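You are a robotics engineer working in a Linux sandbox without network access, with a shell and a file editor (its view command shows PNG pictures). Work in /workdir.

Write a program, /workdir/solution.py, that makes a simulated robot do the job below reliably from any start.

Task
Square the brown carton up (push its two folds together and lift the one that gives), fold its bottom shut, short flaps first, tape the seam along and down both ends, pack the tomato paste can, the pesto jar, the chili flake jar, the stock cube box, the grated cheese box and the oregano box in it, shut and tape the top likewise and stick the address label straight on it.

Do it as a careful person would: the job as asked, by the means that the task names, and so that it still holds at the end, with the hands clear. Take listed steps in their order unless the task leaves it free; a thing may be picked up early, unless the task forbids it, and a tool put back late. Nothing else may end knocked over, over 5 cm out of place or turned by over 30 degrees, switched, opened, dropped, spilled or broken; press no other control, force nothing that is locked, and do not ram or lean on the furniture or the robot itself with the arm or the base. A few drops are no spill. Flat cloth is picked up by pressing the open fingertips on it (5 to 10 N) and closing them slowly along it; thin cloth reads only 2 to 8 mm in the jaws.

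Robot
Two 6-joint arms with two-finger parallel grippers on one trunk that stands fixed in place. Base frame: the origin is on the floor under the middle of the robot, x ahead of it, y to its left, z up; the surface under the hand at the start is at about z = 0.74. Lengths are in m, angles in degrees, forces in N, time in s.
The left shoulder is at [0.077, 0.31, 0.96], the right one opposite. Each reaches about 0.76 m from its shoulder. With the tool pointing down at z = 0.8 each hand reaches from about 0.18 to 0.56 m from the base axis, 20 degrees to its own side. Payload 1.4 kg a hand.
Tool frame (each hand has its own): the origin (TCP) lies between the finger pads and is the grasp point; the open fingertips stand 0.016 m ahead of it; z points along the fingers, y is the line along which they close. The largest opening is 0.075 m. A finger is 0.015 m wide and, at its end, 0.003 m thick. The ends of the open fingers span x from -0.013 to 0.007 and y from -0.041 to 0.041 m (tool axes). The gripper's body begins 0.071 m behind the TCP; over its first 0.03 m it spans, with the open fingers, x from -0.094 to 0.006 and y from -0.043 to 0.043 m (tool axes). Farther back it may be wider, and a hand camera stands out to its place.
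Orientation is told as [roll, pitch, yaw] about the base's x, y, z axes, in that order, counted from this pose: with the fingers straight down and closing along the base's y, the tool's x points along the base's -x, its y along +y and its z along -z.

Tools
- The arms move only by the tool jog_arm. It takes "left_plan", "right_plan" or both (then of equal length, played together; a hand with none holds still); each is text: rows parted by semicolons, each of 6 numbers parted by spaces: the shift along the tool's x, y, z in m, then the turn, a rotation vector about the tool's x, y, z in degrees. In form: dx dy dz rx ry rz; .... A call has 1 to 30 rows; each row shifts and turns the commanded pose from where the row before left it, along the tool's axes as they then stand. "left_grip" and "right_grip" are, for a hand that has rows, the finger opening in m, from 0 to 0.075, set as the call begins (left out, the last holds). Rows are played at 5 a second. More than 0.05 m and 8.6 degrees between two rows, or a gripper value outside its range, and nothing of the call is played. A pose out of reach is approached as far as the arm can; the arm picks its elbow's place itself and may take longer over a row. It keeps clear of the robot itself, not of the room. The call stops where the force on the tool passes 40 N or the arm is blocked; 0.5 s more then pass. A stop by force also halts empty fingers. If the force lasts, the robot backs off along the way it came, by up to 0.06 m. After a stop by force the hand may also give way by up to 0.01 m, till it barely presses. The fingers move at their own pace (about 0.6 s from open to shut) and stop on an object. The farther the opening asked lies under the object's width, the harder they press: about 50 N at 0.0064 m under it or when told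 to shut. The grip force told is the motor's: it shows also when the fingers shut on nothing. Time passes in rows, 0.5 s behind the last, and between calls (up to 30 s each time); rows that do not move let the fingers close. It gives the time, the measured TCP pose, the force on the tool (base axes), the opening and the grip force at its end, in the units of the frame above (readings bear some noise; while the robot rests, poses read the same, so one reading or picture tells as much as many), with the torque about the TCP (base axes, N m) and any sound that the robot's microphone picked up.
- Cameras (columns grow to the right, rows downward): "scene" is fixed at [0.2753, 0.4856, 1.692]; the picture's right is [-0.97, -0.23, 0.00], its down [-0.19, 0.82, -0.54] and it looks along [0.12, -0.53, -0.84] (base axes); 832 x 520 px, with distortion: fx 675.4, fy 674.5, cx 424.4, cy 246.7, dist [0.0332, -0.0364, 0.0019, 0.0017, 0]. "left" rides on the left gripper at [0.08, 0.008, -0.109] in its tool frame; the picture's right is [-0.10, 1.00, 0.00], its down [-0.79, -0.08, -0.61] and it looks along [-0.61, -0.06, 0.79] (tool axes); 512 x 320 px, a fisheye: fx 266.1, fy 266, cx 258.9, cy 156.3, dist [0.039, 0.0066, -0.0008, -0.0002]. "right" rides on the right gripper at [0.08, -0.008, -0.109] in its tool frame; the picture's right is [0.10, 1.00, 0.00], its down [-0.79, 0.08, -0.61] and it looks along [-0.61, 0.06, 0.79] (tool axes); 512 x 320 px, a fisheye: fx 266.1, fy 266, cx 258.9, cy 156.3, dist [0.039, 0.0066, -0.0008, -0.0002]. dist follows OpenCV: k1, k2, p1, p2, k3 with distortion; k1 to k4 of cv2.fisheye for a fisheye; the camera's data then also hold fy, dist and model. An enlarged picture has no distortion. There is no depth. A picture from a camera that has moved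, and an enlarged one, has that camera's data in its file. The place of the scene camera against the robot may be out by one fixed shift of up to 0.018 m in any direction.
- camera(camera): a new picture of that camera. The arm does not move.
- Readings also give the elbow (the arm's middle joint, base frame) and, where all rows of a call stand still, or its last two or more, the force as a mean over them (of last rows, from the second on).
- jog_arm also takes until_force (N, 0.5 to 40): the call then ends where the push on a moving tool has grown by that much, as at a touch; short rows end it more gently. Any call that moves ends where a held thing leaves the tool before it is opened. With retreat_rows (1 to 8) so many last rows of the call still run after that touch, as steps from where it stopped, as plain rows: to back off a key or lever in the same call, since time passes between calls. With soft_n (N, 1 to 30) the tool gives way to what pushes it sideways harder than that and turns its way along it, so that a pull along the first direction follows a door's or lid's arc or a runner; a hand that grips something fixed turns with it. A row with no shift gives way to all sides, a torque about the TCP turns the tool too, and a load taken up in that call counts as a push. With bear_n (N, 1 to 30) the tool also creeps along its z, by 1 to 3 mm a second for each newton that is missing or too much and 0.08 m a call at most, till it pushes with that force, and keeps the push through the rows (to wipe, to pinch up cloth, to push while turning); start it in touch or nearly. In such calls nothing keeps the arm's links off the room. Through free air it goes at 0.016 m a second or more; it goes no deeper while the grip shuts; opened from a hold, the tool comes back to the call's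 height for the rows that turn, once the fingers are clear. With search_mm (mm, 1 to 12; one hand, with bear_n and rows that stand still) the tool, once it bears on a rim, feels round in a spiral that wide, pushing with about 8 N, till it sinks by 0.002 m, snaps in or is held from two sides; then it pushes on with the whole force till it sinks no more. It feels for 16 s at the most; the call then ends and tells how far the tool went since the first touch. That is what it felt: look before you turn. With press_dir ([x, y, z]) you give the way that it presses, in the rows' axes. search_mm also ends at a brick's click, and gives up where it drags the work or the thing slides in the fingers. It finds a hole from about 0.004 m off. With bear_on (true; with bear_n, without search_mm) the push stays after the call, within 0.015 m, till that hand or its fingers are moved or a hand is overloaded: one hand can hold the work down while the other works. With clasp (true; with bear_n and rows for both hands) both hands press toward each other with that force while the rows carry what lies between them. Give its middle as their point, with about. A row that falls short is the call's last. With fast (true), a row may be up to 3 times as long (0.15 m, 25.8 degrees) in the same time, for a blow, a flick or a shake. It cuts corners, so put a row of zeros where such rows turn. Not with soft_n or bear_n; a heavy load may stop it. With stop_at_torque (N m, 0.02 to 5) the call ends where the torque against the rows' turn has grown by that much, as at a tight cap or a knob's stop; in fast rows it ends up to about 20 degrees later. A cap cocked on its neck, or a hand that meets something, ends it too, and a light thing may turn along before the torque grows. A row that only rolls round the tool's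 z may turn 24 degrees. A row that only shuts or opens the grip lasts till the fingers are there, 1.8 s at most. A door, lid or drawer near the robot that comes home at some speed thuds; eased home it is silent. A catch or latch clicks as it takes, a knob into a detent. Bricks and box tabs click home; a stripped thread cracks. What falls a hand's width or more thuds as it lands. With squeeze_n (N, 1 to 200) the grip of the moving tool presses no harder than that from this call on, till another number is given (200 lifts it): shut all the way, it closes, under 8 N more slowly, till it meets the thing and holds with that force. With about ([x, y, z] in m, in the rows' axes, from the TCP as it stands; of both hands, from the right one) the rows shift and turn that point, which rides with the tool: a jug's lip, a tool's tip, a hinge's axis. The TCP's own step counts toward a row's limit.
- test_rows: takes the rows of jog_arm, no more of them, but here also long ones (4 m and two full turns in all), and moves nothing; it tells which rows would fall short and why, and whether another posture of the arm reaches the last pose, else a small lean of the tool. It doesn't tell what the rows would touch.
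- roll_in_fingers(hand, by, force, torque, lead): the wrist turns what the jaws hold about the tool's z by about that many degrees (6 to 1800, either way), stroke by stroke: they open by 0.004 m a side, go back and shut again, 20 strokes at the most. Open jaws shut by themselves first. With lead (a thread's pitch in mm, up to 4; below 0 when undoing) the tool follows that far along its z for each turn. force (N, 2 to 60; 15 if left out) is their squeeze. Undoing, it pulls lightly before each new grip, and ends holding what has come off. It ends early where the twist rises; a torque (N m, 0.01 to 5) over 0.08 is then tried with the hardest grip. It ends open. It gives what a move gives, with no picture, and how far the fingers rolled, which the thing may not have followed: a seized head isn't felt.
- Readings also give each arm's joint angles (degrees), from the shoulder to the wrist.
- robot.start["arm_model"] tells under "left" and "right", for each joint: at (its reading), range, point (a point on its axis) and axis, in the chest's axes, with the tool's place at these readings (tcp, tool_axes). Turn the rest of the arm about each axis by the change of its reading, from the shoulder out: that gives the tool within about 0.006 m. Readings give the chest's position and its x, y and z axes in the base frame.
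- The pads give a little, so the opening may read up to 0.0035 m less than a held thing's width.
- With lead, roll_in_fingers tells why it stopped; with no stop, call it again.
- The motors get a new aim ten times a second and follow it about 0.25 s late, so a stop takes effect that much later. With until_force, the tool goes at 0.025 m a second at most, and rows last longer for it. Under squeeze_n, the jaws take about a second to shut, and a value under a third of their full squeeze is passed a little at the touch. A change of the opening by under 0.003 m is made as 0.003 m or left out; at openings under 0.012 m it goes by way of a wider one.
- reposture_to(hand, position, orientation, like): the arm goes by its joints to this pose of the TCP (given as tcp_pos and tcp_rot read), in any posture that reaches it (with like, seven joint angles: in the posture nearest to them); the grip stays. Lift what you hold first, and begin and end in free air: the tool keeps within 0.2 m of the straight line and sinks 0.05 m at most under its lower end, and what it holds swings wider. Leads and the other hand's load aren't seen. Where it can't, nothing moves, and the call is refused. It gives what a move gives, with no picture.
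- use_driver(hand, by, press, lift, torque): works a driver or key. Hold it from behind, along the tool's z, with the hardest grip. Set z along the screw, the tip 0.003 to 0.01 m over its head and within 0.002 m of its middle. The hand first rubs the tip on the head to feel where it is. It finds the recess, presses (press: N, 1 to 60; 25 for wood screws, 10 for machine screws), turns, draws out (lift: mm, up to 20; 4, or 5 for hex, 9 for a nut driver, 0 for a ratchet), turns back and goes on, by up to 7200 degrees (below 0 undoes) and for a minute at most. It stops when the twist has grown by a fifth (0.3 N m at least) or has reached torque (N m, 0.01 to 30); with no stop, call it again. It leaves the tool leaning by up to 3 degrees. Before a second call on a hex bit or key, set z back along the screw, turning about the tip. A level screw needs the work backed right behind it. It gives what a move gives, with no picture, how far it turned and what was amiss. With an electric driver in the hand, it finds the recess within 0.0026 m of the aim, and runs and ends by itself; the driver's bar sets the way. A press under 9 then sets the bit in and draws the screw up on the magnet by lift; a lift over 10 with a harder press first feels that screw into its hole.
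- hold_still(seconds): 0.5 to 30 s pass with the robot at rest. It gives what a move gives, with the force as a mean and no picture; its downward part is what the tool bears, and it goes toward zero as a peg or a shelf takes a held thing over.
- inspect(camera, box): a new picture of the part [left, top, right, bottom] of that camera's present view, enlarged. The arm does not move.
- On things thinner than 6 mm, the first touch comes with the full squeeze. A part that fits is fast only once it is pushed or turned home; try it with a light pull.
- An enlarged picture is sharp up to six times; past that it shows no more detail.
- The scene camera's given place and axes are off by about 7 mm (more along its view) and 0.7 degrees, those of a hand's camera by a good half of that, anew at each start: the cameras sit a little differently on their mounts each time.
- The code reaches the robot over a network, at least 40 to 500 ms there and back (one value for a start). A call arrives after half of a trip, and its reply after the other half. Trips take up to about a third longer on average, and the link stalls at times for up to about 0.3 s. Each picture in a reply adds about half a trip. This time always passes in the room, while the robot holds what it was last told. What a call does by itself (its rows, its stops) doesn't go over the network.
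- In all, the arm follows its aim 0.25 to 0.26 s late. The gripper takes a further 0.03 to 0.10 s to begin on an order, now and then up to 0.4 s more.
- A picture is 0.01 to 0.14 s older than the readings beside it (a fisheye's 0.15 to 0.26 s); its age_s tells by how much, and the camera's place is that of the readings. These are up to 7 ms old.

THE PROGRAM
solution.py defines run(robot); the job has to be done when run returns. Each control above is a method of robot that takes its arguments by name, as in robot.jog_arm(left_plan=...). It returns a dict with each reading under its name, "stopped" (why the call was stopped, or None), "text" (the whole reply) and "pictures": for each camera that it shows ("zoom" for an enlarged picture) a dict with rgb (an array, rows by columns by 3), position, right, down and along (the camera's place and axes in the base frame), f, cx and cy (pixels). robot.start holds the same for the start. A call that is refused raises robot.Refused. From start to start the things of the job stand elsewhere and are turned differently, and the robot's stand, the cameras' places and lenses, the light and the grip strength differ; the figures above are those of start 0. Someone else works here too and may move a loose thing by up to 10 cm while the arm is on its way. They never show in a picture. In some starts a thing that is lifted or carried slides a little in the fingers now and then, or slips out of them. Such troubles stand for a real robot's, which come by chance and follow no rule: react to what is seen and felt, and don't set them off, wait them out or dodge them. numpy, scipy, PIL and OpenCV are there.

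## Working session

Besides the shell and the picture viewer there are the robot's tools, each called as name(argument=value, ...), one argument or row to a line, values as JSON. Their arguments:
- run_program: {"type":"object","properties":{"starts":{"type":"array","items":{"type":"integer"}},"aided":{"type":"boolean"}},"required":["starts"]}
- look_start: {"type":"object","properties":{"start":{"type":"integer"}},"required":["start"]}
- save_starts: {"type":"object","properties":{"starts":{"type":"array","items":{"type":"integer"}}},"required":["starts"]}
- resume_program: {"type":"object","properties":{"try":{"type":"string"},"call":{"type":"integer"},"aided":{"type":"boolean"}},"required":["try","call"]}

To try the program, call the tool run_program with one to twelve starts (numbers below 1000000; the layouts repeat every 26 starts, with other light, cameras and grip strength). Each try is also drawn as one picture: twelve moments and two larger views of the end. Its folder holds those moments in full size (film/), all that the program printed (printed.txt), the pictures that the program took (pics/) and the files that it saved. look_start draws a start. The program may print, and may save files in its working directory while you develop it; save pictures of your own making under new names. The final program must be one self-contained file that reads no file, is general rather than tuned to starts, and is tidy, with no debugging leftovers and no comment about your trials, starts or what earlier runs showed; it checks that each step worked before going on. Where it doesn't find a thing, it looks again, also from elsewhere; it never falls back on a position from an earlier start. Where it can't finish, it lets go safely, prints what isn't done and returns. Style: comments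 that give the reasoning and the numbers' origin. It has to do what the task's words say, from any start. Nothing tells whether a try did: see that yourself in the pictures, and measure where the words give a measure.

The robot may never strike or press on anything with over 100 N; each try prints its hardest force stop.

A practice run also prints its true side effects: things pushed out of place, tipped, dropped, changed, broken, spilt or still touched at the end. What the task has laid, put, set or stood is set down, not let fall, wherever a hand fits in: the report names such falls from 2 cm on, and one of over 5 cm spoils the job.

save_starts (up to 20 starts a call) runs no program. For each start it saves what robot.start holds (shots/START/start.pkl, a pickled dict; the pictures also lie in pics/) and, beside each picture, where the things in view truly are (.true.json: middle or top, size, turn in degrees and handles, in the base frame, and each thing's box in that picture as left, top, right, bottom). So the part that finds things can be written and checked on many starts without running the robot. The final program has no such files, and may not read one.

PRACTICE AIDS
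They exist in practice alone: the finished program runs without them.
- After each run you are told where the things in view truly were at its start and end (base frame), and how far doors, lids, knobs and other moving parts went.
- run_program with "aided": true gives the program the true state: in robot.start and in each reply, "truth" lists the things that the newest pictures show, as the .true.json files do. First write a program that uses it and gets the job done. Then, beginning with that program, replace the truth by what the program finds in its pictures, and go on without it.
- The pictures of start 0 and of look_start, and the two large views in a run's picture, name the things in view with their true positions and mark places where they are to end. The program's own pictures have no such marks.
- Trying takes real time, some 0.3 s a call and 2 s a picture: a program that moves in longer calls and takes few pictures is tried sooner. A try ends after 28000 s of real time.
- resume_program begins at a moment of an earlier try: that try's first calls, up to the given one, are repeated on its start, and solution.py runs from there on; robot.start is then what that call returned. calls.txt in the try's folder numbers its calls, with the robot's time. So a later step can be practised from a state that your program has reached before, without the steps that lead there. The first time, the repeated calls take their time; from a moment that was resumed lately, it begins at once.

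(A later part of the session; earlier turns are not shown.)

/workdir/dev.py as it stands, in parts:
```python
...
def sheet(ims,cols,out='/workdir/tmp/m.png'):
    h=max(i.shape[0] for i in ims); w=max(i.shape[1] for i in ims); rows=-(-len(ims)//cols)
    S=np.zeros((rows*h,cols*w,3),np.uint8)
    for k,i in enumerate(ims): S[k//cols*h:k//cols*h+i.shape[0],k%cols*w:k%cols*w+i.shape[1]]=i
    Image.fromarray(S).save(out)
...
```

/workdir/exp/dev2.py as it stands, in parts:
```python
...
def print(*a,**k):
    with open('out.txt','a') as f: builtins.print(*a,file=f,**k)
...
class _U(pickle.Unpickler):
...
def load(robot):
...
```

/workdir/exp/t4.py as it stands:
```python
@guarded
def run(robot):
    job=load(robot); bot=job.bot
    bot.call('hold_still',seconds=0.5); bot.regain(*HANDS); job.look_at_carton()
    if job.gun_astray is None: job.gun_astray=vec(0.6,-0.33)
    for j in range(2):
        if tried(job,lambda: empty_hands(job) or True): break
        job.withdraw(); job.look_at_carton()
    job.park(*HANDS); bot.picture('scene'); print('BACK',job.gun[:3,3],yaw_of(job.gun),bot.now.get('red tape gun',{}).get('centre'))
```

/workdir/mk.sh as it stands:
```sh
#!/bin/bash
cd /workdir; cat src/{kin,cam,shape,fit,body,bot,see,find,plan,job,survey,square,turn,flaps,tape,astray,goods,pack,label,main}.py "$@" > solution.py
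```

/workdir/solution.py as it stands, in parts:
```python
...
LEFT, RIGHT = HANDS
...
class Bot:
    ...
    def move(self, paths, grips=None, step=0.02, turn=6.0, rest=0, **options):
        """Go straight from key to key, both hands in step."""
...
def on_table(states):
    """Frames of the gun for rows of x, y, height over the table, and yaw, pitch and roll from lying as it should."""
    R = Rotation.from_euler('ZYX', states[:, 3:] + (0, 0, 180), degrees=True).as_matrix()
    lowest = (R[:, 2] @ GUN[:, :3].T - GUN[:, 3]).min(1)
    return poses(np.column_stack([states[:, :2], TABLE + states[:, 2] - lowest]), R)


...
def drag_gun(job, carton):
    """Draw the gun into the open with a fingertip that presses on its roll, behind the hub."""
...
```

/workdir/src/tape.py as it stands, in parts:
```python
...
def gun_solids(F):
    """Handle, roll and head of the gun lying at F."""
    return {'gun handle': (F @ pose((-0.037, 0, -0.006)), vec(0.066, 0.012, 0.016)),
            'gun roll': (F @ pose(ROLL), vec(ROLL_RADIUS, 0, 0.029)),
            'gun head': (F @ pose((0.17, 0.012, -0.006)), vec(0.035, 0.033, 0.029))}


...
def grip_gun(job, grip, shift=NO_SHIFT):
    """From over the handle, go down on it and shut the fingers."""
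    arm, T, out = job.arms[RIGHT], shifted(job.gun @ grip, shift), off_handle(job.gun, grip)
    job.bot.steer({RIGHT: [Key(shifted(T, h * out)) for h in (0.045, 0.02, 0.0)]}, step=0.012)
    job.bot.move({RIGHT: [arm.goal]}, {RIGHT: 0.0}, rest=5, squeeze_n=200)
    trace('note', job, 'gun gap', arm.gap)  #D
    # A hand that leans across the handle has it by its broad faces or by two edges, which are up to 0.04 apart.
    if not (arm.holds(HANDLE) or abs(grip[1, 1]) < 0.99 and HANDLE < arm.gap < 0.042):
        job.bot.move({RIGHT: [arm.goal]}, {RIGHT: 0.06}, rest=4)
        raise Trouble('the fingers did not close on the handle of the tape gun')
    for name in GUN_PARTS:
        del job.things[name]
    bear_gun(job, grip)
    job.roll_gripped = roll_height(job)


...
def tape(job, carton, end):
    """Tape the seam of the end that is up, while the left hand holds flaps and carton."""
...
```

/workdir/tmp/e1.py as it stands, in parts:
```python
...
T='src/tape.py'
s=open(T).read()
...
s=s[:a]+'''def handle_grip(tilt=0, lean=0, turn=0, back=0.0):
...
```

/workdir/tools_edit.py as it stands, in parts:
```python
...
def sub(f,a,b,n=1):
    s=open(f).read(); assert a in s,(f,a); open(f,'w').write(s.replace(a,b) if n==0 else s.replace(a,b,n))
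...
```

```bash
cd /workdir && grep -n "\.load\b.*=\|\.weight\b.*=" src/*.py | grep -v "==" | cut -c1-150; cat src/pack.py | sed -n '/^def put/,/^def [a-z_]*(job, c/p' | cut -c1-140 | head -60; cat src/label.py | cut -c1-140
```

```text
src/bot.py:59:        self.load, self.weight = None, None     # what it holds: balls, and (newtons, place), tool frame
src/job.py:93:                    arm.load = arm.weight = None
src/label.py:43:    job.arms[RIGHT].load = np.zeros((0, 4))
src/label.py:73:    right.load = np.array([(*apply(inv(right.goal.T), apply(right.goal.T, (0, 0, 0.035)) - drop * Z), 0.03)
src/label.py:76:    right.load = right.load[:0]
src/label.py:80:    right.load = None
src/pack.py:92:    arm.load, arm.weight = carried(skin(solid), inv(T)), (1.0, apply(inv(T), solid[0][:3, 3]))
src/pack.py:111:    arm.load = arm.weight = job.taken = None
src/tape.py:81:        job.arms[RIGHT].load = np.vstack([carried(GUN, inv(job.gun_grip) @ slip) for slip in slips])
src/tape.py:88:    arm.load, arm.weight = carried(GUN, inv(grip)), (GUN_WEIGHT, apply(inv(grip), GUN_MIDDLE))
src/tape.py:124:        arm.weight = None
src/tape.py:135:    arm.load, job.gun = None, F
def put(job, name, solid, T, check=None):
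    """Lower the held thing into that place, let go and come up again; `check` may call it off over the place."""
    bot, arm, width, solids = job.bot, job.arms[LEFT], width_in(solid, T), in_the_way(job, name)
    rise = 0.2 if in_carton(job, solid[0]) else 0.07
    down = way_up(arm, T, width, arm.load, solids, rise)[::-1]
    up = way_up(arm, T, width + 0.007, None, solids + [solid], rise)
    bot.travel({LEFT: down[0]}, job.around(name) + job.carton.panels + contents(job), rest=2)
    if check and not check():
        return False
    bot.move({LEFT: down[:-4]})
    bot.steer({LEFT: [Key(F) for F in down[-5:]]})
    if not arm.holds(width):
        raise Trouble('the %s has left the fingers' % name)
    trace('note', job, 'put', 1000 * (arm.gap - width), 1000 * arm.miss())  #D
    arm.load = arm.weight = job.taken = None
    job.things[name] = solid
    bot.move({LEFT: [arm.goal]}, {LEFT: width + 0.007}, rest=3)
    bot.move({LEFT: up[1:]})
    return True


def restage(job, name, grips, wanted, spared=None):
    """Move a thing by one of the grips to where, and turned so that, the hand can take it with one of the wanted ones.

    It is kept out of the way of the hand's balls that are to be `spared`.
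    """
    solid, others, upright = job.things[name], job.others(name, 'goods board') + job.carton.panels, grips is grips_to_right
    cost, T = best_grip(job, solid, grips(solid), name)
    half, held = half_of(name) if upright else solid[1], pose(NO_SHIFT, rot(Y, -90 * upright)) @ inv(solid[0]) @ T
    # The table ends about 0.35 m to the left of the board's middle: keep 0.1 m short of that.
    spots = itertools.product(job.table_edge + np.arange(0.05, 0.31, 0.025),
                              np.arange(0.0, job.things['goods board'][0][1, 3] + 0.25, 0.025))
    best = (np.inf,)
    for x, y in sorted(spots, key=lambda spot: math.dist(spot, solid[0][:2, 3])):
        for turn in sorted(range(-150, 181, 30), key=abs):
            there = resting(job, pose((x, y, 0), rot(Z, turn) @ solid[0][:3, :3]), half)
            inside = inside_of(job.things['goods board'], skin(there))
            room = min(clearance(skin(there), others), 1 if spared is None else clearance(spared, [there]))
            if (inside.min() > -0.004 or inside.max() < -0.01) and room > 0.025 and not in_carton(job, there[0]):
                total = best_grip(job, there, [there[0] @ held], name)[0] + abs(turn) / 900
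                if total < best[0]:
                    best = min(best, (total + best_grip(job, there, wanted(there), name)[0], there), key=first)
        if best[0] < 0.4:
            break
    trace('note', job, 'restage', name, cost, best[0])  #D
    if max(cost, best[0]) > 2:
        raise Trouble('the hand finds no room to take the %s' % name)
    take(job, name, T)
    put(job, name, best[1], best[1][0] @ held)


def grip_cost(job, name, grips=None):
    """The cost of the best of those grips, or of any plain one, as the thing now rests."""
    return best_grip(job, job.things[name], (grips or plain_grips(name))(job.things[name]), name)[0]


def make_room(job, name, wanted):
    """Move the other goods that are most in the hand's way, two at most, if that makes the grip much easier."""
    solid, others = job.things[name], [other for other in GOODS if other != name and other in job.things]
    grips = wanted(solid) + plain_grips(name)(solid)


LABEL_LENGTH, LABEL_WIDTH, LABEL_HEIGHT = 0.114, 0.076, TABLE + 0.075
BITE = 0.012                        # of the 0.02 that overhang the feeder's bar
# The pinched edge's way along and over the label: in to it and, peeling, up and back.
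TO_LABEL = ((-0.035, 0.015), (-0.025, 0), (-0.02, 0), (-0.008, 0), (0, 0))
PEEL = ((-0.002, 0.02), (-0.012, 0.035), (-0.03, 0.06), (-0.05, 0.1))
# The label is stiff, and shutting jaws tilt its end to their own slant: so they shut by steps as they rise with it.
PINCH, PINCH_GAPS = ((0.001, 0.004), (0.002, 0.009), (0.003, 0.012)), (0.013, 0.007, 0.0)
# Likewise over its place on the carton.  It hangs from the fingers, and its far end takes hold at 0.075.
LAYING = ((0.035, 0.11), (0.035, 0.095), (0.035, 0.085), (0.034, 0.075), (0.026, 0.06), (0.017, 0.045), (0.01, 0.03),
          (0.006, 0.018))
AWAY = ((-0.01, 0.02), (-0.03, 0.03), (-0.04, 0.06))


def pinches(edge, way, pitch, twist):
    """Keys with the label between the fingertips; `edge` is the middle of its near edge, x along it."""
    R = edge[:3, :3] @ rot(Y, pitch) @ rot(Z, -twist) @ np.column_stack([Y, Z, X])
    return [key_at(apply(edge, (x + BITE, 0, z)), R, TIP) for x, z in way]


def label_place(carton):
    """As on the instruction card: lengthwise in the middle of the near long flap."""
    return pose(carton.middle + (HALF[2] + 0.001) * Z - LABEL_LENGTH / 2 * carton.along - 0.042 * carton.across,
                rot(Z, carton.place[2] + 90))


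def label_near(views, edge, reach, angles=(0,)):
    """Score and pose of the label, looked for round the one with that edge."""
    middle = apply(edge, (LABEL_LENGTH / 2, 0, 0))
    return find(views, [part(0, 0, middle[2], LABEL_LENGTH, LABEL_WIDTH, WHITE)], middle[:2] - reach, middle[:2] + reach,
                yaw_of(edge) + np.array(angles))


def peel_label(job, pitch, twist):
    bot, taking = job.bot, pinches(job.label, TO_LABEL, pitch, twist)
    job.travel({RIGHT: taking[0].T}, {RIGHT: 0.022}, rest=2)
    bot.steer({RIGHT: taking[1:]}, step=0.01)
    trim = apply(job.arms[RIGHT].goal.T, TIP) - apply(taking[-1].T, TIP)
    for key, gap in zip(pinches(shifted(job.label, trim), PINCH, pitch, twist), PINCH_GAPS):
        bot.move({RIGHT: [key]})
        bot.close(RIGHT, gap)
    job.arms[RIGHT].load = np.zeros((0, 4))
    bot.move({RIGHT: pinches(job.label, PEEL, pitch, twist)}, step=0.006)


def stick_label(job, carton):
    """The right hand peels the label off and lays it; the left pins it down and then presses it on all along."""
    bot, left, right, place = job.bot, job.arms[LEFT], job.arms[RIGHT], label_place(carton)

    def ease(keys, gap, solids):
        return min(min(right.margin(key) / 10, clearance(arm_balls(RIGHT, key.T, gap), solids) / 0.005, 1) for key in keys)

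    def stance(pitch, twist):
        return min(ease(pinches(job.label, TO_LABEL[::4] + PEEL[-1:], pitch, twist), 0.022,
                        job.around('label', 'feeder') + carton.panels),
                   ease(pinches(place, LAYING[::7] + AWAY[1:], 35, twist), 0.012,
                        job.around() + carton.panels)) - abs(twist) / 200

    merit, pitch, twist = max(((stance(*option), *option)
                               for option in itertools.product((32, 38, 26), (0, 10, 20, 30, -10, -20))), key=first)
    yield merit
    laying = pinches(place, LAYING, 35, twist)
    touches = [Touch(apply(place, (x, 0, 0)), -Z, -7 * Z, carton.panels) for x in (0.07, 0.05, 0.025, 0.008, 0.1)]
    touches[0].avoid = arm_balls(RIGHT, laying[-1].T, 0.012)
    (pin, *dabs), merit = fingertip_keys(left, touches, job.around())
    yield merit
    yield
    trace('note', job, 'label', pitch, twist)  #D
    job.park(LEFT)
    if right.load is None:
        peel_label(job, pitch, twist)
    right.load = np.array([(*apply(inv(right.goal.T), apply(right.goal.T, (0, 0, 0.035)) - drop * Z), 0.03)
                           for drop in (0, 0.04)])
    job.travel({RIGHT: laying[0].T}, rest=2)
    right.load = right.load[:0]
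    bot.steer({RIGHT: laying[1:]}, step=0.01)
    bot.travel({LEFT: eased(pin, 0.03 * Z).T}, job.everything(), {LEFT: 0.0})
    bot.move({LEFT: [eased(pin, -0.002 * Z), pin]}, step=0.008)
    right.load = None
    bot.move({RIGHT: [right.goal]}, {RIGHT: 0.012}, rest=3)
    bot.move({RIGHT: pinches(place, AWAY, 35, twist)}, step=0.005)
    job.park(RIGHT)
    for dab in dabs:
        hop = [eased(left.goal), eased(left.goal, 0.015 * Z), eased(dab, 0.015 * Z), eased(dab, -0.002 * Z), dab]
        bot.move({LEFT: hop}, step=0.008)
    bot.move({LEFT: [eased(left.goal), eased(left.goal, 0.04 * Z)]})
    job.park(LEFT)


def label_carton(job, liked):
    """Stick the label on, unless an earlier try has left it there, and see how straight it lies."""
    def on_carton():
        place = label_place(job.carton)
        views = job.look(RIGHT, apply(place, [(x, y, 0) for x in (0, 0.114) for y in (-0.04, 0.04)]), 2, distance=0.26)
        score, T = label_near(views, place, 0.05, range(-30, 31, 2))
        trace('note', job, 'label seen', score, wrap(yaw_of(T) - yaw_of(place), 180))  #D
        job.label_skew = abs(wrap(yaw_of(T) - yaw_of(place), 180)) if score > 0.3 else None

    if job.arms[RIGHT].load is None:
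        points = apply(job.label, [(x, y, 0) for x in (0, 0.057, 0.114) for y in (-0.05, 0.05)])
        middle = points[:, :2].mean(0)
        try:
            find_label(job, job.look(RIGHT, points, 2, distance=0.26), middle - 0.13, middle + 0.13)
        except Trouble:
            return on_carton()
    job.do(stick_label, liked)
    job.look_at_carton()
    on_carton()
```

```bash
cd /workdir && python3 - <<'P'
from tools_edit import *
f='src/tape.py'
sub(f,'''    job.bot.move({RIGHT: [arm.goal]}, {RIGHT: 0.06}, rest=4)
    arm.load, job.gun = None, F
    job.things.update(gun_solids(F))
''','''    arm.load, job.gun = None, F
    job.things.update(gun_solids(F))
    job.bot.move({RIGHT: [arm.goal]}, {RIGHT: 0.06}, rest=4)
''')
P
./mk.sh exp/dev2.py exp/t4.py && cat > tmp/t6.py <<'P'
import time,glob
exec(open('/workdir/solution.py').read())
import builtins; print=builtins.print
trace=lambda *a:None
for r,st,z in (('149_start12',(0.587,-0.6,0,101,-20,-90),0.781),('149_start9',(0.568,-0.755,0,174,-8,-161),0.768)):
  f=max(glob.glob('/workdir/runs/%s/ck_*'%r),key=lambda f:float(f.split('ck_')[1].split('_')[0]))
  job=_U(open(f,'rb')).load(); job.gun_home=job.gun_home if job.gun_home is not None else job.gun
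  job.gun=on_table(np.array([st],float))[0]; job.gun[2,3]=z
  job.things.update(gun_solids(job.gun))
  print({n:(s[0][:3,3],s[1]) for n,s in job.things.items() if s[0][1,3]<-0.3})
  t=time.time(); g=drag_gun(job,job.carton); m=[next(g),next(g)]; L=g.gi_frame.f_locals
  print(r,m,L['middle'],L['top'],L['way'],L['keys'][0].T[:3,2],time.time()-t)
P
python3 tmp/t6.py 2>&1 | cut -c1-900; export PYTHONPATH=$PYTHONPATH:/workdir; python3 - <<'P'
from dev import *
fs=[]
for r in ('12','9'):
    a=sorted(glob.glob('runs/149_start%s/pics/*_right.png'%r),key=lambda f:int(os.path.basename(f).split('_')[0])); fs+=a[-4:-1]
sheet([cv2.resize(np.array(Image.open(f).convert('RGB')),(384,240),interpolation=cv2.INTER_AREA) for f in fs],3)
P
```

```text
{'wall': (array([ 0.5  , -0.786,  1.1  ]), array([0.8, 0.1, 0.5])), 'feeder': (array([ 0.579, -0.365,  0.777]), array([0.06 , 0.059, 0.037])), 'label': (array([ 0.513, -0.377,  0.815]), array([0.015, 0.038, 0.002])), 'gun board': (array([ 0.398, -0.466,  0.744]), array([0.165, 0.075, 0.005])), 'gun handle': (array([ 0.588, -0.635,  0.768]), array([0.066, 0.012, 0.016])), 'gun roll': (array([ 0.564, -0.514,  0.785]), array([0.055, 0.   , 0.029])), 'gun head': (array([ 0.551, -0.448,  0.85 ]), array([0.035, 0.033, 0.029]))}
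149_start12 [np.float64(-0.1988721253497321), np.float64(1.7088101985592232)] [ 0.564 -0.514  0.785] [ 0.564 -0.514  0.84 ] [0.058 0.016 0.   ] [ 0.397 -0.155 -0.904] 0.17432212829589844
{'wall': (array([ 0.5  , -0.809,  1.1  ]), array([0.8, 0.1, 0.5])), 'feeder': (array([ 0.598, -0.369,  0.777]), array([0.06 , 0.059, 0.037])), 'label': (array([ 0.535, -0.391,  0.815]), array([0.015, 0.038, 0.002])), 'gun board': (array([ 0.39 , -0.48 ,  0.744]), array([0.165, 0.075, 0.005])), 'gun handle': (array([ 0.603, -0.761,  0.757]), array([0.066, 0.012, 0.016])), 'gun roll': (array([ 0.485, -0.723,  0.766]), array([0.055, 0.   , 0.029])), 'gun head': (array([ 0.399, -0.751,  0.79 ]), array([0.035, 0.033, 0.029]))}
149_start9 [np.float64(-2.2176648666576932), -1.0] [ 0.485 -0.723  0.766] [ 0.485 -0.723  0.794] [0.041 0.155 0.   ] [ 0.716 -0.241 -0.655] 0.2550194263458252
```

View /workdir/tmp/m.png

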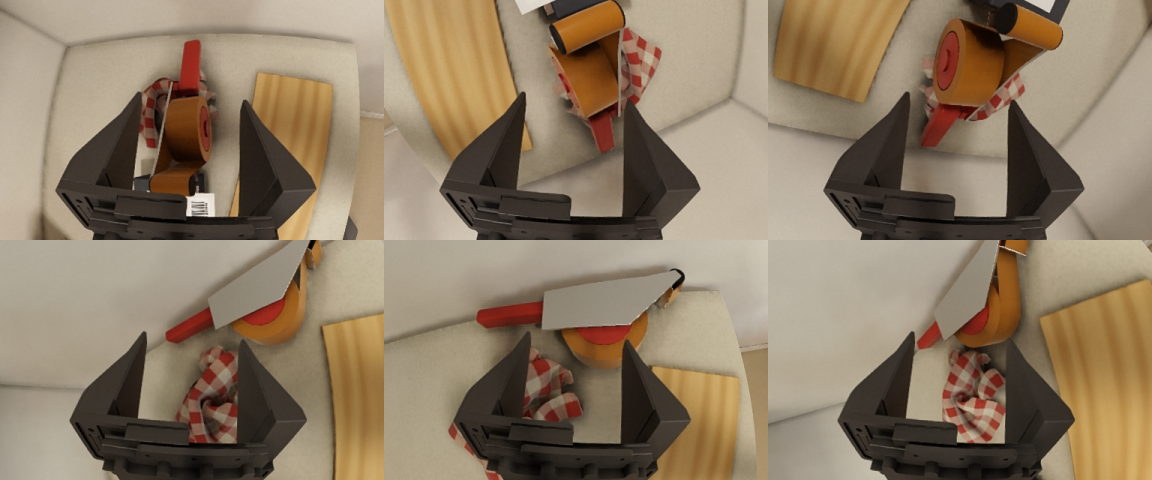

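```bash
cd /workdir && ./final.sh && cp tmp/final.py solution.py && cp tmp/final.py tmp/final_150.py && rm -rf tmp/src_150 && cp -r src tmp/src_150 && md5sum solution.py && cat sm.sh ends.py
```

```text
unused top: ['run']
twice: []
unused methods/attrs: []
undefined: []
unused in banded ['total']
unused in add ['total', 'total']
3352 lines; longest 126 ; over 140: 0 over 130: 0 over 120: 51
blank-line faults: []
e66b418643fb4b27939c135a7c5a24e2  solution.py
#!/bin/bash
for d in runs/$1_start*; do f=$d/out.txt; [ -f $f ] || f=$d/printed.txt; echo "== ${d##*start}: $(tail -1 $f | cut -c1-100) | $(grep -h 'tape end' $f | sed 's/.*tape end//' | tr -d '\n')"; grep -h "Backing off\|FAILED\|Looking again" $f | sed 's/.*Backing off: //; s/stopped in row //; s/; the comm.*//; s/ (the readings.*//' | cut -c1-90; done
import sys,glob
from PIL import Image, ImageDraw
run=sys.argv[1]; ds=sorted(glob.glob('/workdir/runs/%s_start*'%run))
W,H=320,200
m=Image.new('RGB',(W*4,H*((2*len(ds)+3)//4)))
for i,d in enumerate(ds):
    im=Image.open(d+'/film.png')
    for k in range(2):
        c=im.crop((640*k,600,640*k+640,1000)).resize((W,H)); ImageDraw.Draw(c).text((2,2),d[-3:],fill='yellow')
        j=2*i+k; m.paste(c,(j%4*W,j//4*H))
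m.save('/workdir/tmp/m.png')
```

run_program(
  starts=[416,418,420,422,424,426,428,430,432,434,436,438],
)

```text
start 416: the program ran to its end; ended at 1586 s after 742 calls; force stops 0; side effects: none; picture: runs/150_start416/film.png
truly, at the start (base frame, m): brown carton middle [0.395, -0.124, 0.742], turned -93.0 degrees; tomato paste can middle [0.365, 0.223, 0.78], turned -102.0 degrees; brown carton inside top [0.35, -0.121, 0.828], turned -93.0 degrees; pesto jar middle [0.462, 0.211, 0.782], turned -97.0 degrees; chili flake jar middle [0.559, 0.2, 0.784], turned -92.0 degrees; stock cube box middle [0.353, 0.123, 0.764], turned -98.0 degrees; grated cheese box middle [0.451, 0.112, 0.778], turned -93.0 degrees; oregano box middle [0.548, 0.101, 0.774], turned -99.0 degrees; address label middle [0.52, -0.493, 0.815], turned -86.0 degrees; brown carton left bottom flap middle [0.307, -0.083, 0.749], turned to 0.0 degrees (shut 90.0, open 0.0); brown carton front bottom flap middle [0.301, -0.118, 0.742], turned to 0.0 degrees (shut 90.0, open 0.0); brown carton left wall middle [0.397, -0.089, 0.749], turned to 2.0 degrees (shut 90.0, open 0.0); brown carton back bottom flap middle [0.291, -0.287, 0.752], turned to 0.0 degrees (shut 90.0, open 0.0); brown carton back wall middle [0.385, -0.293, 0.752], turned to 178.0 degrees (shut 90.0, open 0.0); brown carton left top flap middle [0.487, -0.094, 0.749], turned to 0.0 degrees (shut 90.0, open 0.0); brown carton front top flap middle [0.489, -0.129, 0.742], turned to 0.0 degrees (shut 90.0, open 0.0)
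truly, at the end (base frame, m): address label middle [0.44, -0.113, 0.845], turned 2.0 degrees; red tape gun middle [0.381, -0.607, 0.778], turned 89.0 degrees; brown carton right top flap middle [0.485, -0.201, 0.839], turned to 89.8 degrees (shut 90.0, open 0.0); packing board middle [0.378, -0.604, 0.744], turned -90.0 degrees; brown carton right wall middle [0.488, -0.244, 0.792], turned to 87.8 degrees (shut 90.0, open 0.0); label feeder middle [0.546, -0.491, 0.777], turned -86.0 degrees; brown carton back top flap middle [0.441, -0.127, 0.843], turned to 90.0 degrees (shut 90.0, open 0.0); brown carton back wall middle [0.397, -0.128, 0.792], turned to 92.2 degrees (shut 90.0, open 0.0); goods board middle [0.456, 0.162, 0.744], turned -97.0 degrees; blue t-shirt middle [0.647, 0.405, 0.784], its own corners (two of the hem, then the upper outer ends) [[0.759, 0.408, 0.743], [0.645, 0.405, 0.741], [0.747, 0.476, 0.741], [0.723, 0.345, 0.741]], the middle of its top edge [0.524, 0.436, 0.743], 12% lying open; brown carton front top flap middle [0.527, -0.118, 0.843], turned to 90.1 degrees (shut 90.0, open 0.0)
truly, parts that move: brown carton left bottom flap turns from 90 (shut) to 0 (open) degrees: 0 at the start, -0.6 to 150.4 on the way, 89.7 at the end; brown carton front bottom flap turns from 90 (shut) to 0 (open) degrees: 0 at the start, 0 to 90.3 on the way, 90 at the end; brown carton left wall turns from 90 (shut) to 0 (open) degrees: 2 at the start, 2 to 135.1 on the way, 87.8 at the end; brown carton back bottom flap turns from 90 (shut) to 0 (open) degrees: 0 at the start, 0 to 90.3 on the way, 90 at the end; brown carton back wall turns from 90 (shut) to 0 (open) degrees: 178 at the start, 45 to 178 on the way, 92.2 at the end; brown carton left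 top flap turns from 90 (shut) to 0 (open) degrees: 0 at the start, -1.2 to 106.6 on the way, 89.8 at the end; brown carton front top flap turns from 90 (shut) to 0 (open) degrees: 0 at the start, -0.8 to 90.3 on the way, 90.1 at the end; brown carton right bottom flap turns from 90 (shut) to 0 (open) degrees: -0 at the start, -0 to 147 on the way, 89.7 at the end
All done; the label lies 0 degrees off straight.

start 418: the program ran to its end; ended at 1735 s after 836 calls; force stops 0; side effects: none; picture: runs/150_start418/film.png
truly, at the start (base frame, m): brown carton middle [0.483, -0.138, 0.742], turned -103.0 degrees; tomato paste can middle [0.68, 0.115, 0.78], turned 79.0 degrees; brown carton inside top [0.439, -0.129, 0.828], turned -103.0 degrees; pesto jar middle [0.583, 0.125, 0.782], turned 84.0 degrees; chili flake jar middle [0.485, 0.134, 0.784], turned 89.0 degrees; stock cube box middle [0.69, 0.215, 0.764], turned 83.0 degrees; grated cheese box middle [0.592, 0.224, 0.778], turned 88.0 degrees; oregano box middle [0.495, 0.234, 0.774], turned 82.0 degrees; address label middle [0.614, -0.492, 0.815], turned -85.0 degrees; brown carton front bottom flap middle [0.391, -0.118, 0.742], turned to 0.0 degrees (shut 90.0, open 0.0); brown carton left bottom flap middle [0.403, -0.084, 0.749], turned to 0.0 degrees (shut 90.0, open 0.0); brown carton back bottom flap middle [0.354, -0.284, 0.752], turned to 0.0 degrees (shut 90.0, open 0.0); brown carton right bottom flap middle [0.35, -0.319, 0.745], turned to -0.0 degrees (shut 90.0, open 0.0); brown carton left wall middle [0.491, -0.104, 0.749], turned to 2.0 degrees (shut 90.0, open 0.0); brown carton back wall middle [0.446, -0.304, 0.752], turned to 178.0 degrees (shut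 90.0, open 0.0); brown carton right wall middle [0.438, -0.339, 0.745], turned to 2.0 degrees (shut 90.0, open 0.0)
truly, at the end (base frame, m): brown carton middle [0.611, -0.066, 0.792], turned -73.0 degrees; address label middle [0.488, -0.103, 0.845], turned 16.0 degrees; red tape gun middle [0.446, -0.624, 0.778], turned 96.0 degrees; packing board middle [0.444, -0.626, 0.744], turned -84.0 degrees; brown carton right top flap middle [0.551, -0.164, 0.839], turned to 89.8 degrees (shut 90.0, open 0.0); brown carton back top flap middle [0.485, -0.099, 0.843], turned to 90.1 degrees (shut 90.0, open 0.0); brown carton back wall middle [0.444, -0.111, 0.792], turned to 88.5 degrees (shut 90.0, open 0.0); brown carton right wall middle [0.562, -0.206, 0.792], turned to 91.5 degrees (shut 90.0, open 0.0)
truly, parts that move: brown carton front bottom flap turns from 90 (shut) to 0 (open) degrees: 0 at the start, 0 to 90.3 on the way, 90 at the end; brown carton left bottom flap turns from 90 (shut) to 0 (open) degrees: 0 at the start, -0.3 to 148.8 on the way, 89.7 at the end; brown carton back bottom flap turns from 90 (shut) to 0 (open) degrees: 0 at the start, 0 to 90.3 on the way, 90 at the end; brown carton right bottom flap turns from 90 (shut) to 0 (open) degrees: -0 at the start, -0 to 149.4 on the way, 89.7 at the end; brown carton left wall turns from 90 (shut) to 0 (open) degrees: 2 at the start, 2 to 98.3 on the way, 91.5 at the end; brown carton back wall turns from 90 (shut) to 0 (open) degrees: 178 at the start, 45 to 178 on the way, 88.5 at the end; brown carton right wall turns from 90 (shut) to 0 (open) degrees: 2 at the start, 2 to 135 on the way, 91.5 at the end; brown carton right top flap turns from 90 (shut) to 0 (open) degrees: -0 at the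 start, -0.5 to 111.4 on the way, 89.8 at the end
Backing off: the stock cube box is no longer where it was
Backing off: stopped in row 9 (left hand): the held thing left the tool; the commanded pose is now the measured one
All done; the label lies 0 degrees off straight.

start 420: the program ran to its end; ended at 1524 s after 801 calls; force stops 0; side effects: none; picture: runs/150_start420/film.png
truly, at the start (base frame, m): brown carton middle [0.49, 0.06, 0.742], turned -90.0 degrees; tomato paste can middle [0.588, 0.262, 0.78], turned 90.0 degrees; brown carton inside top [0.445, 0.06, 0.828], turned -90.0 degrees; pesto jar middle [0.49, 0.254, 0.782], turned 95.0 degrees; chili flake jar middle [0.392, 0.246, 0.784], turned 100.0 degrees; stock cube box middle [0.58, 0.362, 0.764], turned 94.0 degrees; grated cheese box middle [0.482, 0.354, 0.778], turned 99.0 degrees; oregano box middle [0.384, 0.346, 0.774], turned 93.0 degrees; address label middle [0.604, -0.345, 0.815], turned -90.0 degrees; brown carton back bottom flap middle [0.396, -0.11, 0.752], turned to 0.0 degrees (shut 90.0, open 0.0); brown carton front bottom flap middle [0.396, 0.06, 0.742], turned to 0.0 degrees (shut 90.0, open 0.0); brown carton left bottom flap middle [0.4, 0.095, 0.749], turned to 0.0 degrees (shut 90.0, open 0.0); goods board middle [0.486, 0.304, 0.744], turned 95.0 degrees; brown carton back wall middle [0.49, -0.11, 0.752], turned to 178.0 degrees (shut 90.0, open 0.0); brown carton left wall middle [0.49, 0.095, 0.749], turned to 2.0 degrees (shut 90.0, open 0.0); brown carton back top flap middle [0.584, -0.11, 0.752], turned to 0.0 degrees (shut 90.0, open 0.0)
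truly, at the end (base frame, m): brown carton middle [0.577, -0.099, 0.792], turned -85.0 degrees; address label middle [0.45, -0.111, 0.845], turned 5.0 degrees; red tape gun middle [0.423, -0.435, 0.778], turned 90.0 degrees; packing board middle [0.42, -0.435, 0.744], turned -90.0 degrees; brown carton right top flap middle [0.497, -0.186, 0.839], turned to 89.8 degrees (shut 90.0, open 0.0); goods board middle [0.486, 0.304, 0.744], turned 95.0 degrees; brown carton right wall middle [0.501, -0.229, 0.792], turned to 89.1 degrees (shut 90.0, open 0.0); brown carton back top flap middle [0.447, -0.113, 0.843], turned to 90.1 degrees (shut 90.0, open 0.0); brown carton back wall middle [0.404, -0.117, 0.792], turned to 90.9 degrees (shut 90.0, open 0.0); label feeder middle [0.63, -0.345, 0.777], turned -90.0 degrees
truly, parts that move: brown carton back bottom flap turns from 90 (shut) to 0 (open) degrees: 0 at the start, 0 to 90.3 on the way, 90 at the end; brown carton front bottom flap turns from 90 (shut) to 0 (open) degrees: 0 at the start, 0 to 90.3 on the way, 90 at the end; brown carton left bottom flap turns from 90 (shut) to 0 (open) degrees: 0 at the start, -1.3 to 145.2 on the way, 89.7 at the end; brown carton back wall turns from 90 (shut) to 0 (open) degrees: 178 at the start, 45 to 178 on the way, 90.9 at the end; brown carton left wall turns from 90 (shut) to 0 (open) degrees: 2 at the start, 2 to 135 on the way, 89.1 at the end; brown carton back top flap turns from 90 (shut) to 0 (open) degrees: 0 at the start, 0 to 90.3 on the way, 90.1 at the end; brown carton right bottom flap turns from 90 (shut) to 0 (open) degrees: -0 at the start, -0.7 to 149.4 on the way, 89.7 at the end; brown carton right wall turns from 90 (shut) to 0 (open) degrees: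 2 at the start, 2 to 135 on the way, 89.1 at the end
Backing off: the fingers did not close on the stock cube box
Backing off: the fingers did not close on the tomato paste can
All done; the label lies 0 degrees off straight.

start 422: the program ran to its end; ended at 1327 s after 698 calls; force stops 0; side effects: none; picture: runs/150_start422/film.png
truly, at the start (base frame, m): brown carton middle [0.431, 0.081, 0.742], turned -86.0 degrees; tomato paste can middle [0.504, 0.274, 0.78], turned 80.0 degrees; brown carton inside top [0.387, 0.078, 0.828], turned -86.0 degrees; pesto jar middle [0.406, 0.282, 0.782], turned 85.0 degrees; chili flake jar middle [0.308, 0.289, 0.784], turned 90.0 degrees; stock cube box middle [0.512, 0.373, 0.764], turned 84.0 degrees; grated cheese box middle [0.414, 0.381, 0.778], turned 89.0 degrees; oregano box middle [0.316, 0.389, 0.774], turned 83.0 degrees; address label middle [0.564, -0.337, 0.815], turned -95.0 degrees; goods board middle [0.41, 0.331, 0.744], turned 85.0 degrees; brown carton back bottom flap middle [0.349, -0.095, 0.752], turned to 0.0 degrees (shut 90.0, open 0.0); brown carton front bottom flap middle [0.338, 0.074, 0.742], turned to 0.0 degrees (shut 90.0, open 0.0); brown carton left bottom flap middle [0.339, 0.11, 0.749], turned to 0.0 degrees (shut 90.0, open 0.0); brown carton back wall middle [0.443, -0.089, 0.752], turned to 178.0 degrees (shut 90.0, open 0.0); brown carton left wall middle [0.429, 0.116, 0.749], turned to 2.0 degrees (shut 90.0, open 0.0); brown carton back top flap middle [0.536, -0.083, 0.752], turned to 0.0 degrees (shut 90.0, open 0.0)
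truly, at the end (base frame, m): brown carton middle [0.623, -0.035, 0.792], turned -73.0 degrees; address label middle [0.5, -0.072, 0.845], turned 17.0 degrees; red tape gun middle [0.394, -0.493, 0.778], turned 75.0 degrees; packing board middle [0.39, -0.485, 0.744], turned -104.0 degrees; goods board middle [0.41, 0.331, 0.744], turned 85.0 degrees; label feeder middle [0.59, -0.34, 0.777], turned -95.0 degrees; brown carton right top flap middle [0.564, -0.133, 0.839], turned to 89.8 degrees (shut 90.0, open 0.0)
truly, parts that move: brown carton back bottom flap turns from 90 (shut) to 0 (open) degrees: 0 at the start, -1.8 to 90.3 on the way, 90 at the end; brown carton front bottom flap turns from 90 (shut) to 0 (open) degrees: 0 at the start, -2.1 to 90.3 on the way, 90 at the end; brown carton left bottom flap turns from 90 (shut) to 0 (open) degrees: 0 at the start, -0.4 to 146.4 on the way, 89.7 at the end; brown carton back wall turns from 90 (shut) to 0 (open) degrees: 178 at the start, 45 to 178 on the way, 88.5 at the end; brown carton left wall turns from 90 (shut) to 0 (open) degrees: 2 at the start, 2 to 135 on the way, 91.5 at the end; brown carton back top flap turns from 90 (shut) to 0 (open) degrees: 0 at the start, 0 to 90.3 on the way, 90.1 at the end; brown carton right bottom flap turns from 90 (shut) to 0 (open) degrees: -0 at the start, -0.9 to 148.5 on the way, 89.7 at the end; brown carton left top flap turns from 90 (shut) to 0 (open) degrees: 0 at the start, 0 to 106.6 on the way, 89.8 at the end
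All done; the label lies 0 degrees off straight.

start 424: the program ran to its end; ended at 1561 s after 804 calls; force stops 0; side effects: none; picture: runs/150_start424/film.png
truly, at the start (base frame, m): brown carton middle [0.49, -0.107, 0.742], turned -98.0 degrees; tomato paste can middle [0.621, 0.135, 0.78], turned 86.0 degrees; brown carton inside top [0.446, -0.101, 0.828], turned -98.0 degrees; pesto jar middle [0.523, 0.133, 0.782], turned 91.0 degrees; chili flake jar middle [0.425, 0.131, 0.784], turned 96.0 degrees; stock cube box middle [0.618, 0.235, 0.764], turned 90.0 degrees; grated cheese box middle [0.52, 0.233, 0.778], turned 95.0 degrees; oregano box middle [0.422, 0.231, 0.774], turned 89.0 degrees; address label middle [0.568, -0.47, 0.815], turned -89.0 degrees; brown carton back bottom flap middle [0.374, -0.263, 0.752], turned to 0.0 degrees (shut 90.0, open 0.0); brown carton front bottom flap middle [0.397, -0.094, 0.742], turned to 0.0 degrees (shut 90.0, open 0.0); brown carton left bottom flap middle [0.406, -0.06, 0.749], turned to 0.0 degrees (shut 90.0, open 0.0); brown carton back wall middle [0.467, -0.275, 0.752], turned to 178.0 degrees (shut 90.0, open 0.0); brown carton left wall middle [0.495, -0.072, 0.749], turned to 2.0 degrees (shut 90.0, open 0.0); brown carton back top flap middle [0.56, -0.288, 0.752], turned to 0.0 degrees (shut 90.0, open 0.0); brown carton front top flap middle [0.583, -0.119, 0.742], turned to 0.0 degrees (shut 90.0, open 0.0)
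truly, at the end (base frame, m): brown carton middle [0.597, -0.075, 0.792], turned -79.0 degrees; address label middle [0.471, -0.1, 0.845], turned 12.0 degrees; red tape gun middle [0.419, -0.613, 0.778], turned 90.0 degrees; packing board middle [0.417, -0.613, 0.744], turned -90.0 degrees; brown carton right top flap middle [0.527, -0.171, 0.839], turned to 89.8 degrees (shut 90.0, open 0.0); brown carton right wall middle [0.536, -0.214, 0.792], turned to 88.4 degrees (shut 90.0, open 0.0); label feeder middle [0.594, -0.469, 0.777], turned -89.0 degrees; brown carton back top flap middle [0.47, -0.105, 0.843], turned to 90.1 degrees (shut 90.0, open 0.0); brown carton back wall middle [0.428, -0.113, 0.792], turned to 91.6 degrees (shut 90.0, open 0.0)
truly, parts that move: brown carton back bottom flap turns from 90 (shut) to 0 (open) degrees: 0 at the start, 0 to 90.3 on the way, 90 at the end; brown carton front bottom flap turns from 90 (shut) to 0 (open) degrees: 0 at the start, 0 to 90.3 on the way, 90 at the end; brown carton left bottom flap turns from 90 (shut) to 0 (open) degrees: 0 at the start, -0.5 to 148.2 on the way, 89.7 at the end; brown carton back wall turns from 90 (shut) to 0 (open) degrees: 178 at the start, 45 to 178 on the way, 91.6 at the end; brown carton left wall turns from 90 (shut) to 0 (open) degrees: 2 at the start, 2 to 135.1 on the way, 88.4 at the end; brown carton back top flap turns from 90 (shut) to 0 (open) degrees: 0 at the start, 0 to 90.3 on the way, 90.1 at the end; brown carton front top flap turns from 90 (shut) to 0 (open) degrees: 0 at the start, 0 to 90.3 on the way, 90.1 at the end; brown carton right bottom flap turns from 90 (shut) to 0 (open) degrees: -0 at the start, -0 to 145.2 on the way, 89.7 at the end
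Backing off: the fingers did not close on the oregano box
All done; the label lies 2 degrees off straight.

start 426: the program ran to its end; ended at 1410 s after 701 calls; force stops 0; side effects: none; picture: runs/150_start426/film.png
truly, at the start (base frame, m): brown carton middle [0.419, 0.063, 0.742], turned -65.0 degrees; tomato paste can middle [0.54, 0.29, 0.78], turned 87.0 degrees; brown carton inside top [0.379, 0.044, 0.828], turned -65.0 degrees; pesto jar middle [0.442, 0.287, 0.782], turned 92.0 degrees; chili flake jar middle [0.344, 0.285, 0.784], turned 97.0 degrees; stock cube box middle [0.537, 0.39, 0.764], turned 91.0 degrees; grated cheese box middle [0.439, 0.387, 0.778], turned 96.0 degrees; oregano box middle [0.341, 0.385, 0.774], turned 90.0 degrees; address label middle [0.543, -0.352, 0.815], turned -60.0 degrees; brown carton front bottom flap middle [0.334, 0.023, 0.742], turned to 0.0 degrees (shut 90.0, open 0.0); brown carton left bottom flap middle [0.323, 0.057, 0.749], turned to 0.0 degrees (shut 90.0, open 0.0); brown carton back bottom flap middle [0.406, -0.131, 0.752], turned to 0.0 degrees (shut 90.0, open 0.0); brown carton left wall middle [0.405, 0.095, 0.749], turned to 2.0 degrees (shut 90.0, open 0.0); brown carton back wall middle [0.491, -0.091, 0.752], turned to 178.0 degrees (shut 90.0, open 0.0); brown carton left top flap middle [0.486, 0.133, 0.749], turned to 0.0 degrees (shut 90.0, open 0.0); brown carton front top flap middle [0.504, 0.103, 0.742], turned to 0.0 degrees (shut 90.0, open 0.0)
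truly, at the end (base frame, m): brown carton middle [0.603, -0.033, 0.792], turned -73.0 degrees; address label middle [0.478, -0.071, 0.846], turned 18.0 degrees; red tape gun middle [0.383, -0.448, 0.778], turned 87.0 degrees; packing board middle [0.383, -0.442, 0.744], turned -93.0 degrees; goods board middle [0.44, 0.337, 0.744], turned 92.0 degrees; label feeder middle [0.565, -0.339, 0.777], turned -60.0 degrees; brown carton right top flap middle [0.543, -0.136, 0.839], turned to 89.8 degrees (shut 90.0, open 0.0); brown carton right wall middle [0.556, -0.177, 0.792], turned to 88.6 degrees (shut 90.0, open 0.0); brown carton back top flap middle [0.479, -0.075, 0.843], turned to 90.1 degrees (shut 90.0, open 0.0); brown carton back wall middle [0.438, -0.088, 0.792], turned to 91.4 degrees (shut 90.0, open 0.0)
truly, parts that move: brown carton front bottom flap turns from 90 (shut) to 0 (open) degrees: 0 at the start, 0 to 90.3 on the way, 90 at the end; brown carton left bottom flap turns from 90 (shut) to 0 (open) degrees: 0 at the start, -1.4 to 148.1 on the way, 89.7 at the end; brown carton back bottom flap turns from 90 (shut) to 0 (open) degrees: 0 at the start, 0 to 90.3 on the way, 90 at the end; brown carton left wall turns from 90 (shut) to 0 (open) degrees: 2 at the start, 2 to 135 on the way, 88.6 at the end; brown carton back wall turns from 90 (shut) to 0 (open) degrees: 178 at the start, 45 to 178 on the way, 91.4 at the end; brown carton left top flap turns from 90 (shut) to 0 (open) degrees: 0 at the start, 0 to 106.6 on the way, 89.8 at the end; brown carton front top flap turns from 90 (shut) to 0 (open) degrees: 0 at the start, 0 to 90.3 on the way, 90.1 at the end; brown carton right bottom flap turns from 90 (shut) to 0 (open) degrees: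 -0 at the start, -1 to 144.3 on the way, 89.7 at the end
All done; the label lies 0 degrees off straight.

start 428: the program ran to its end; ended at 1248 s after 682 calls; force stops 0; side effects: none; picture: runs/150_start428/film.png
truly, at the start (base frame, m): brown carton middle [0.463, 0.029, 0.742], turned -65.0 degrees; tomato paste can middle [0.363, 0.37, 0.78], turned -94.0 degrees; brown carton inside top [0.422, 0.011, 0.828], turned -65.0 degrees; pesto jar middle [0.461, 0.372, 0.782], turned -89.0 degrees; chili flake jar middle [0.559, 0.374, 0.784], turned -84.0 degrees; stock cube box middle [0.364, 0.27, 0.764], turned -90.0 degrees; grated cheese box middle [0.462, 0.272, 0.778], turned -85.0 degrees; oregano box middle [0.56, 0.274, 0.774], turned -91.0 degrees; address label middle [0.554, -0.37, 0.815], turned -80.0 degrees; brown carton left bottom flap middle [0.366, 0.024, 0.749], turned to 0.0 degrees (shut 90.0, open 0.0); brown carton front bottom flap middle [0.377, -0.01, 0.742], turned to 0.0 degrees (shut 90.0, open 0.0); brown carton left wall middle [0.448, 0.061, 0.749], turned to 2.0 degrees (shut 90.0, open 0.0); brown carton back bottom flap middle [0.448, -0.164, 0.752], turned to 0.0 degrees (shut 90.0, open 0.0); goods board middle [0.461, 0.322, 0.744], turned -89.0 degrees; brown carton back wall middle [0.534, -0.125, 0.752], turned to 178.0 degrees (shut 90.0, open 0.0); brown carton left top flap middle [0.53, 0.099, 0.749], turned to 0.0 degrees (shut 90.0, open 0.0)
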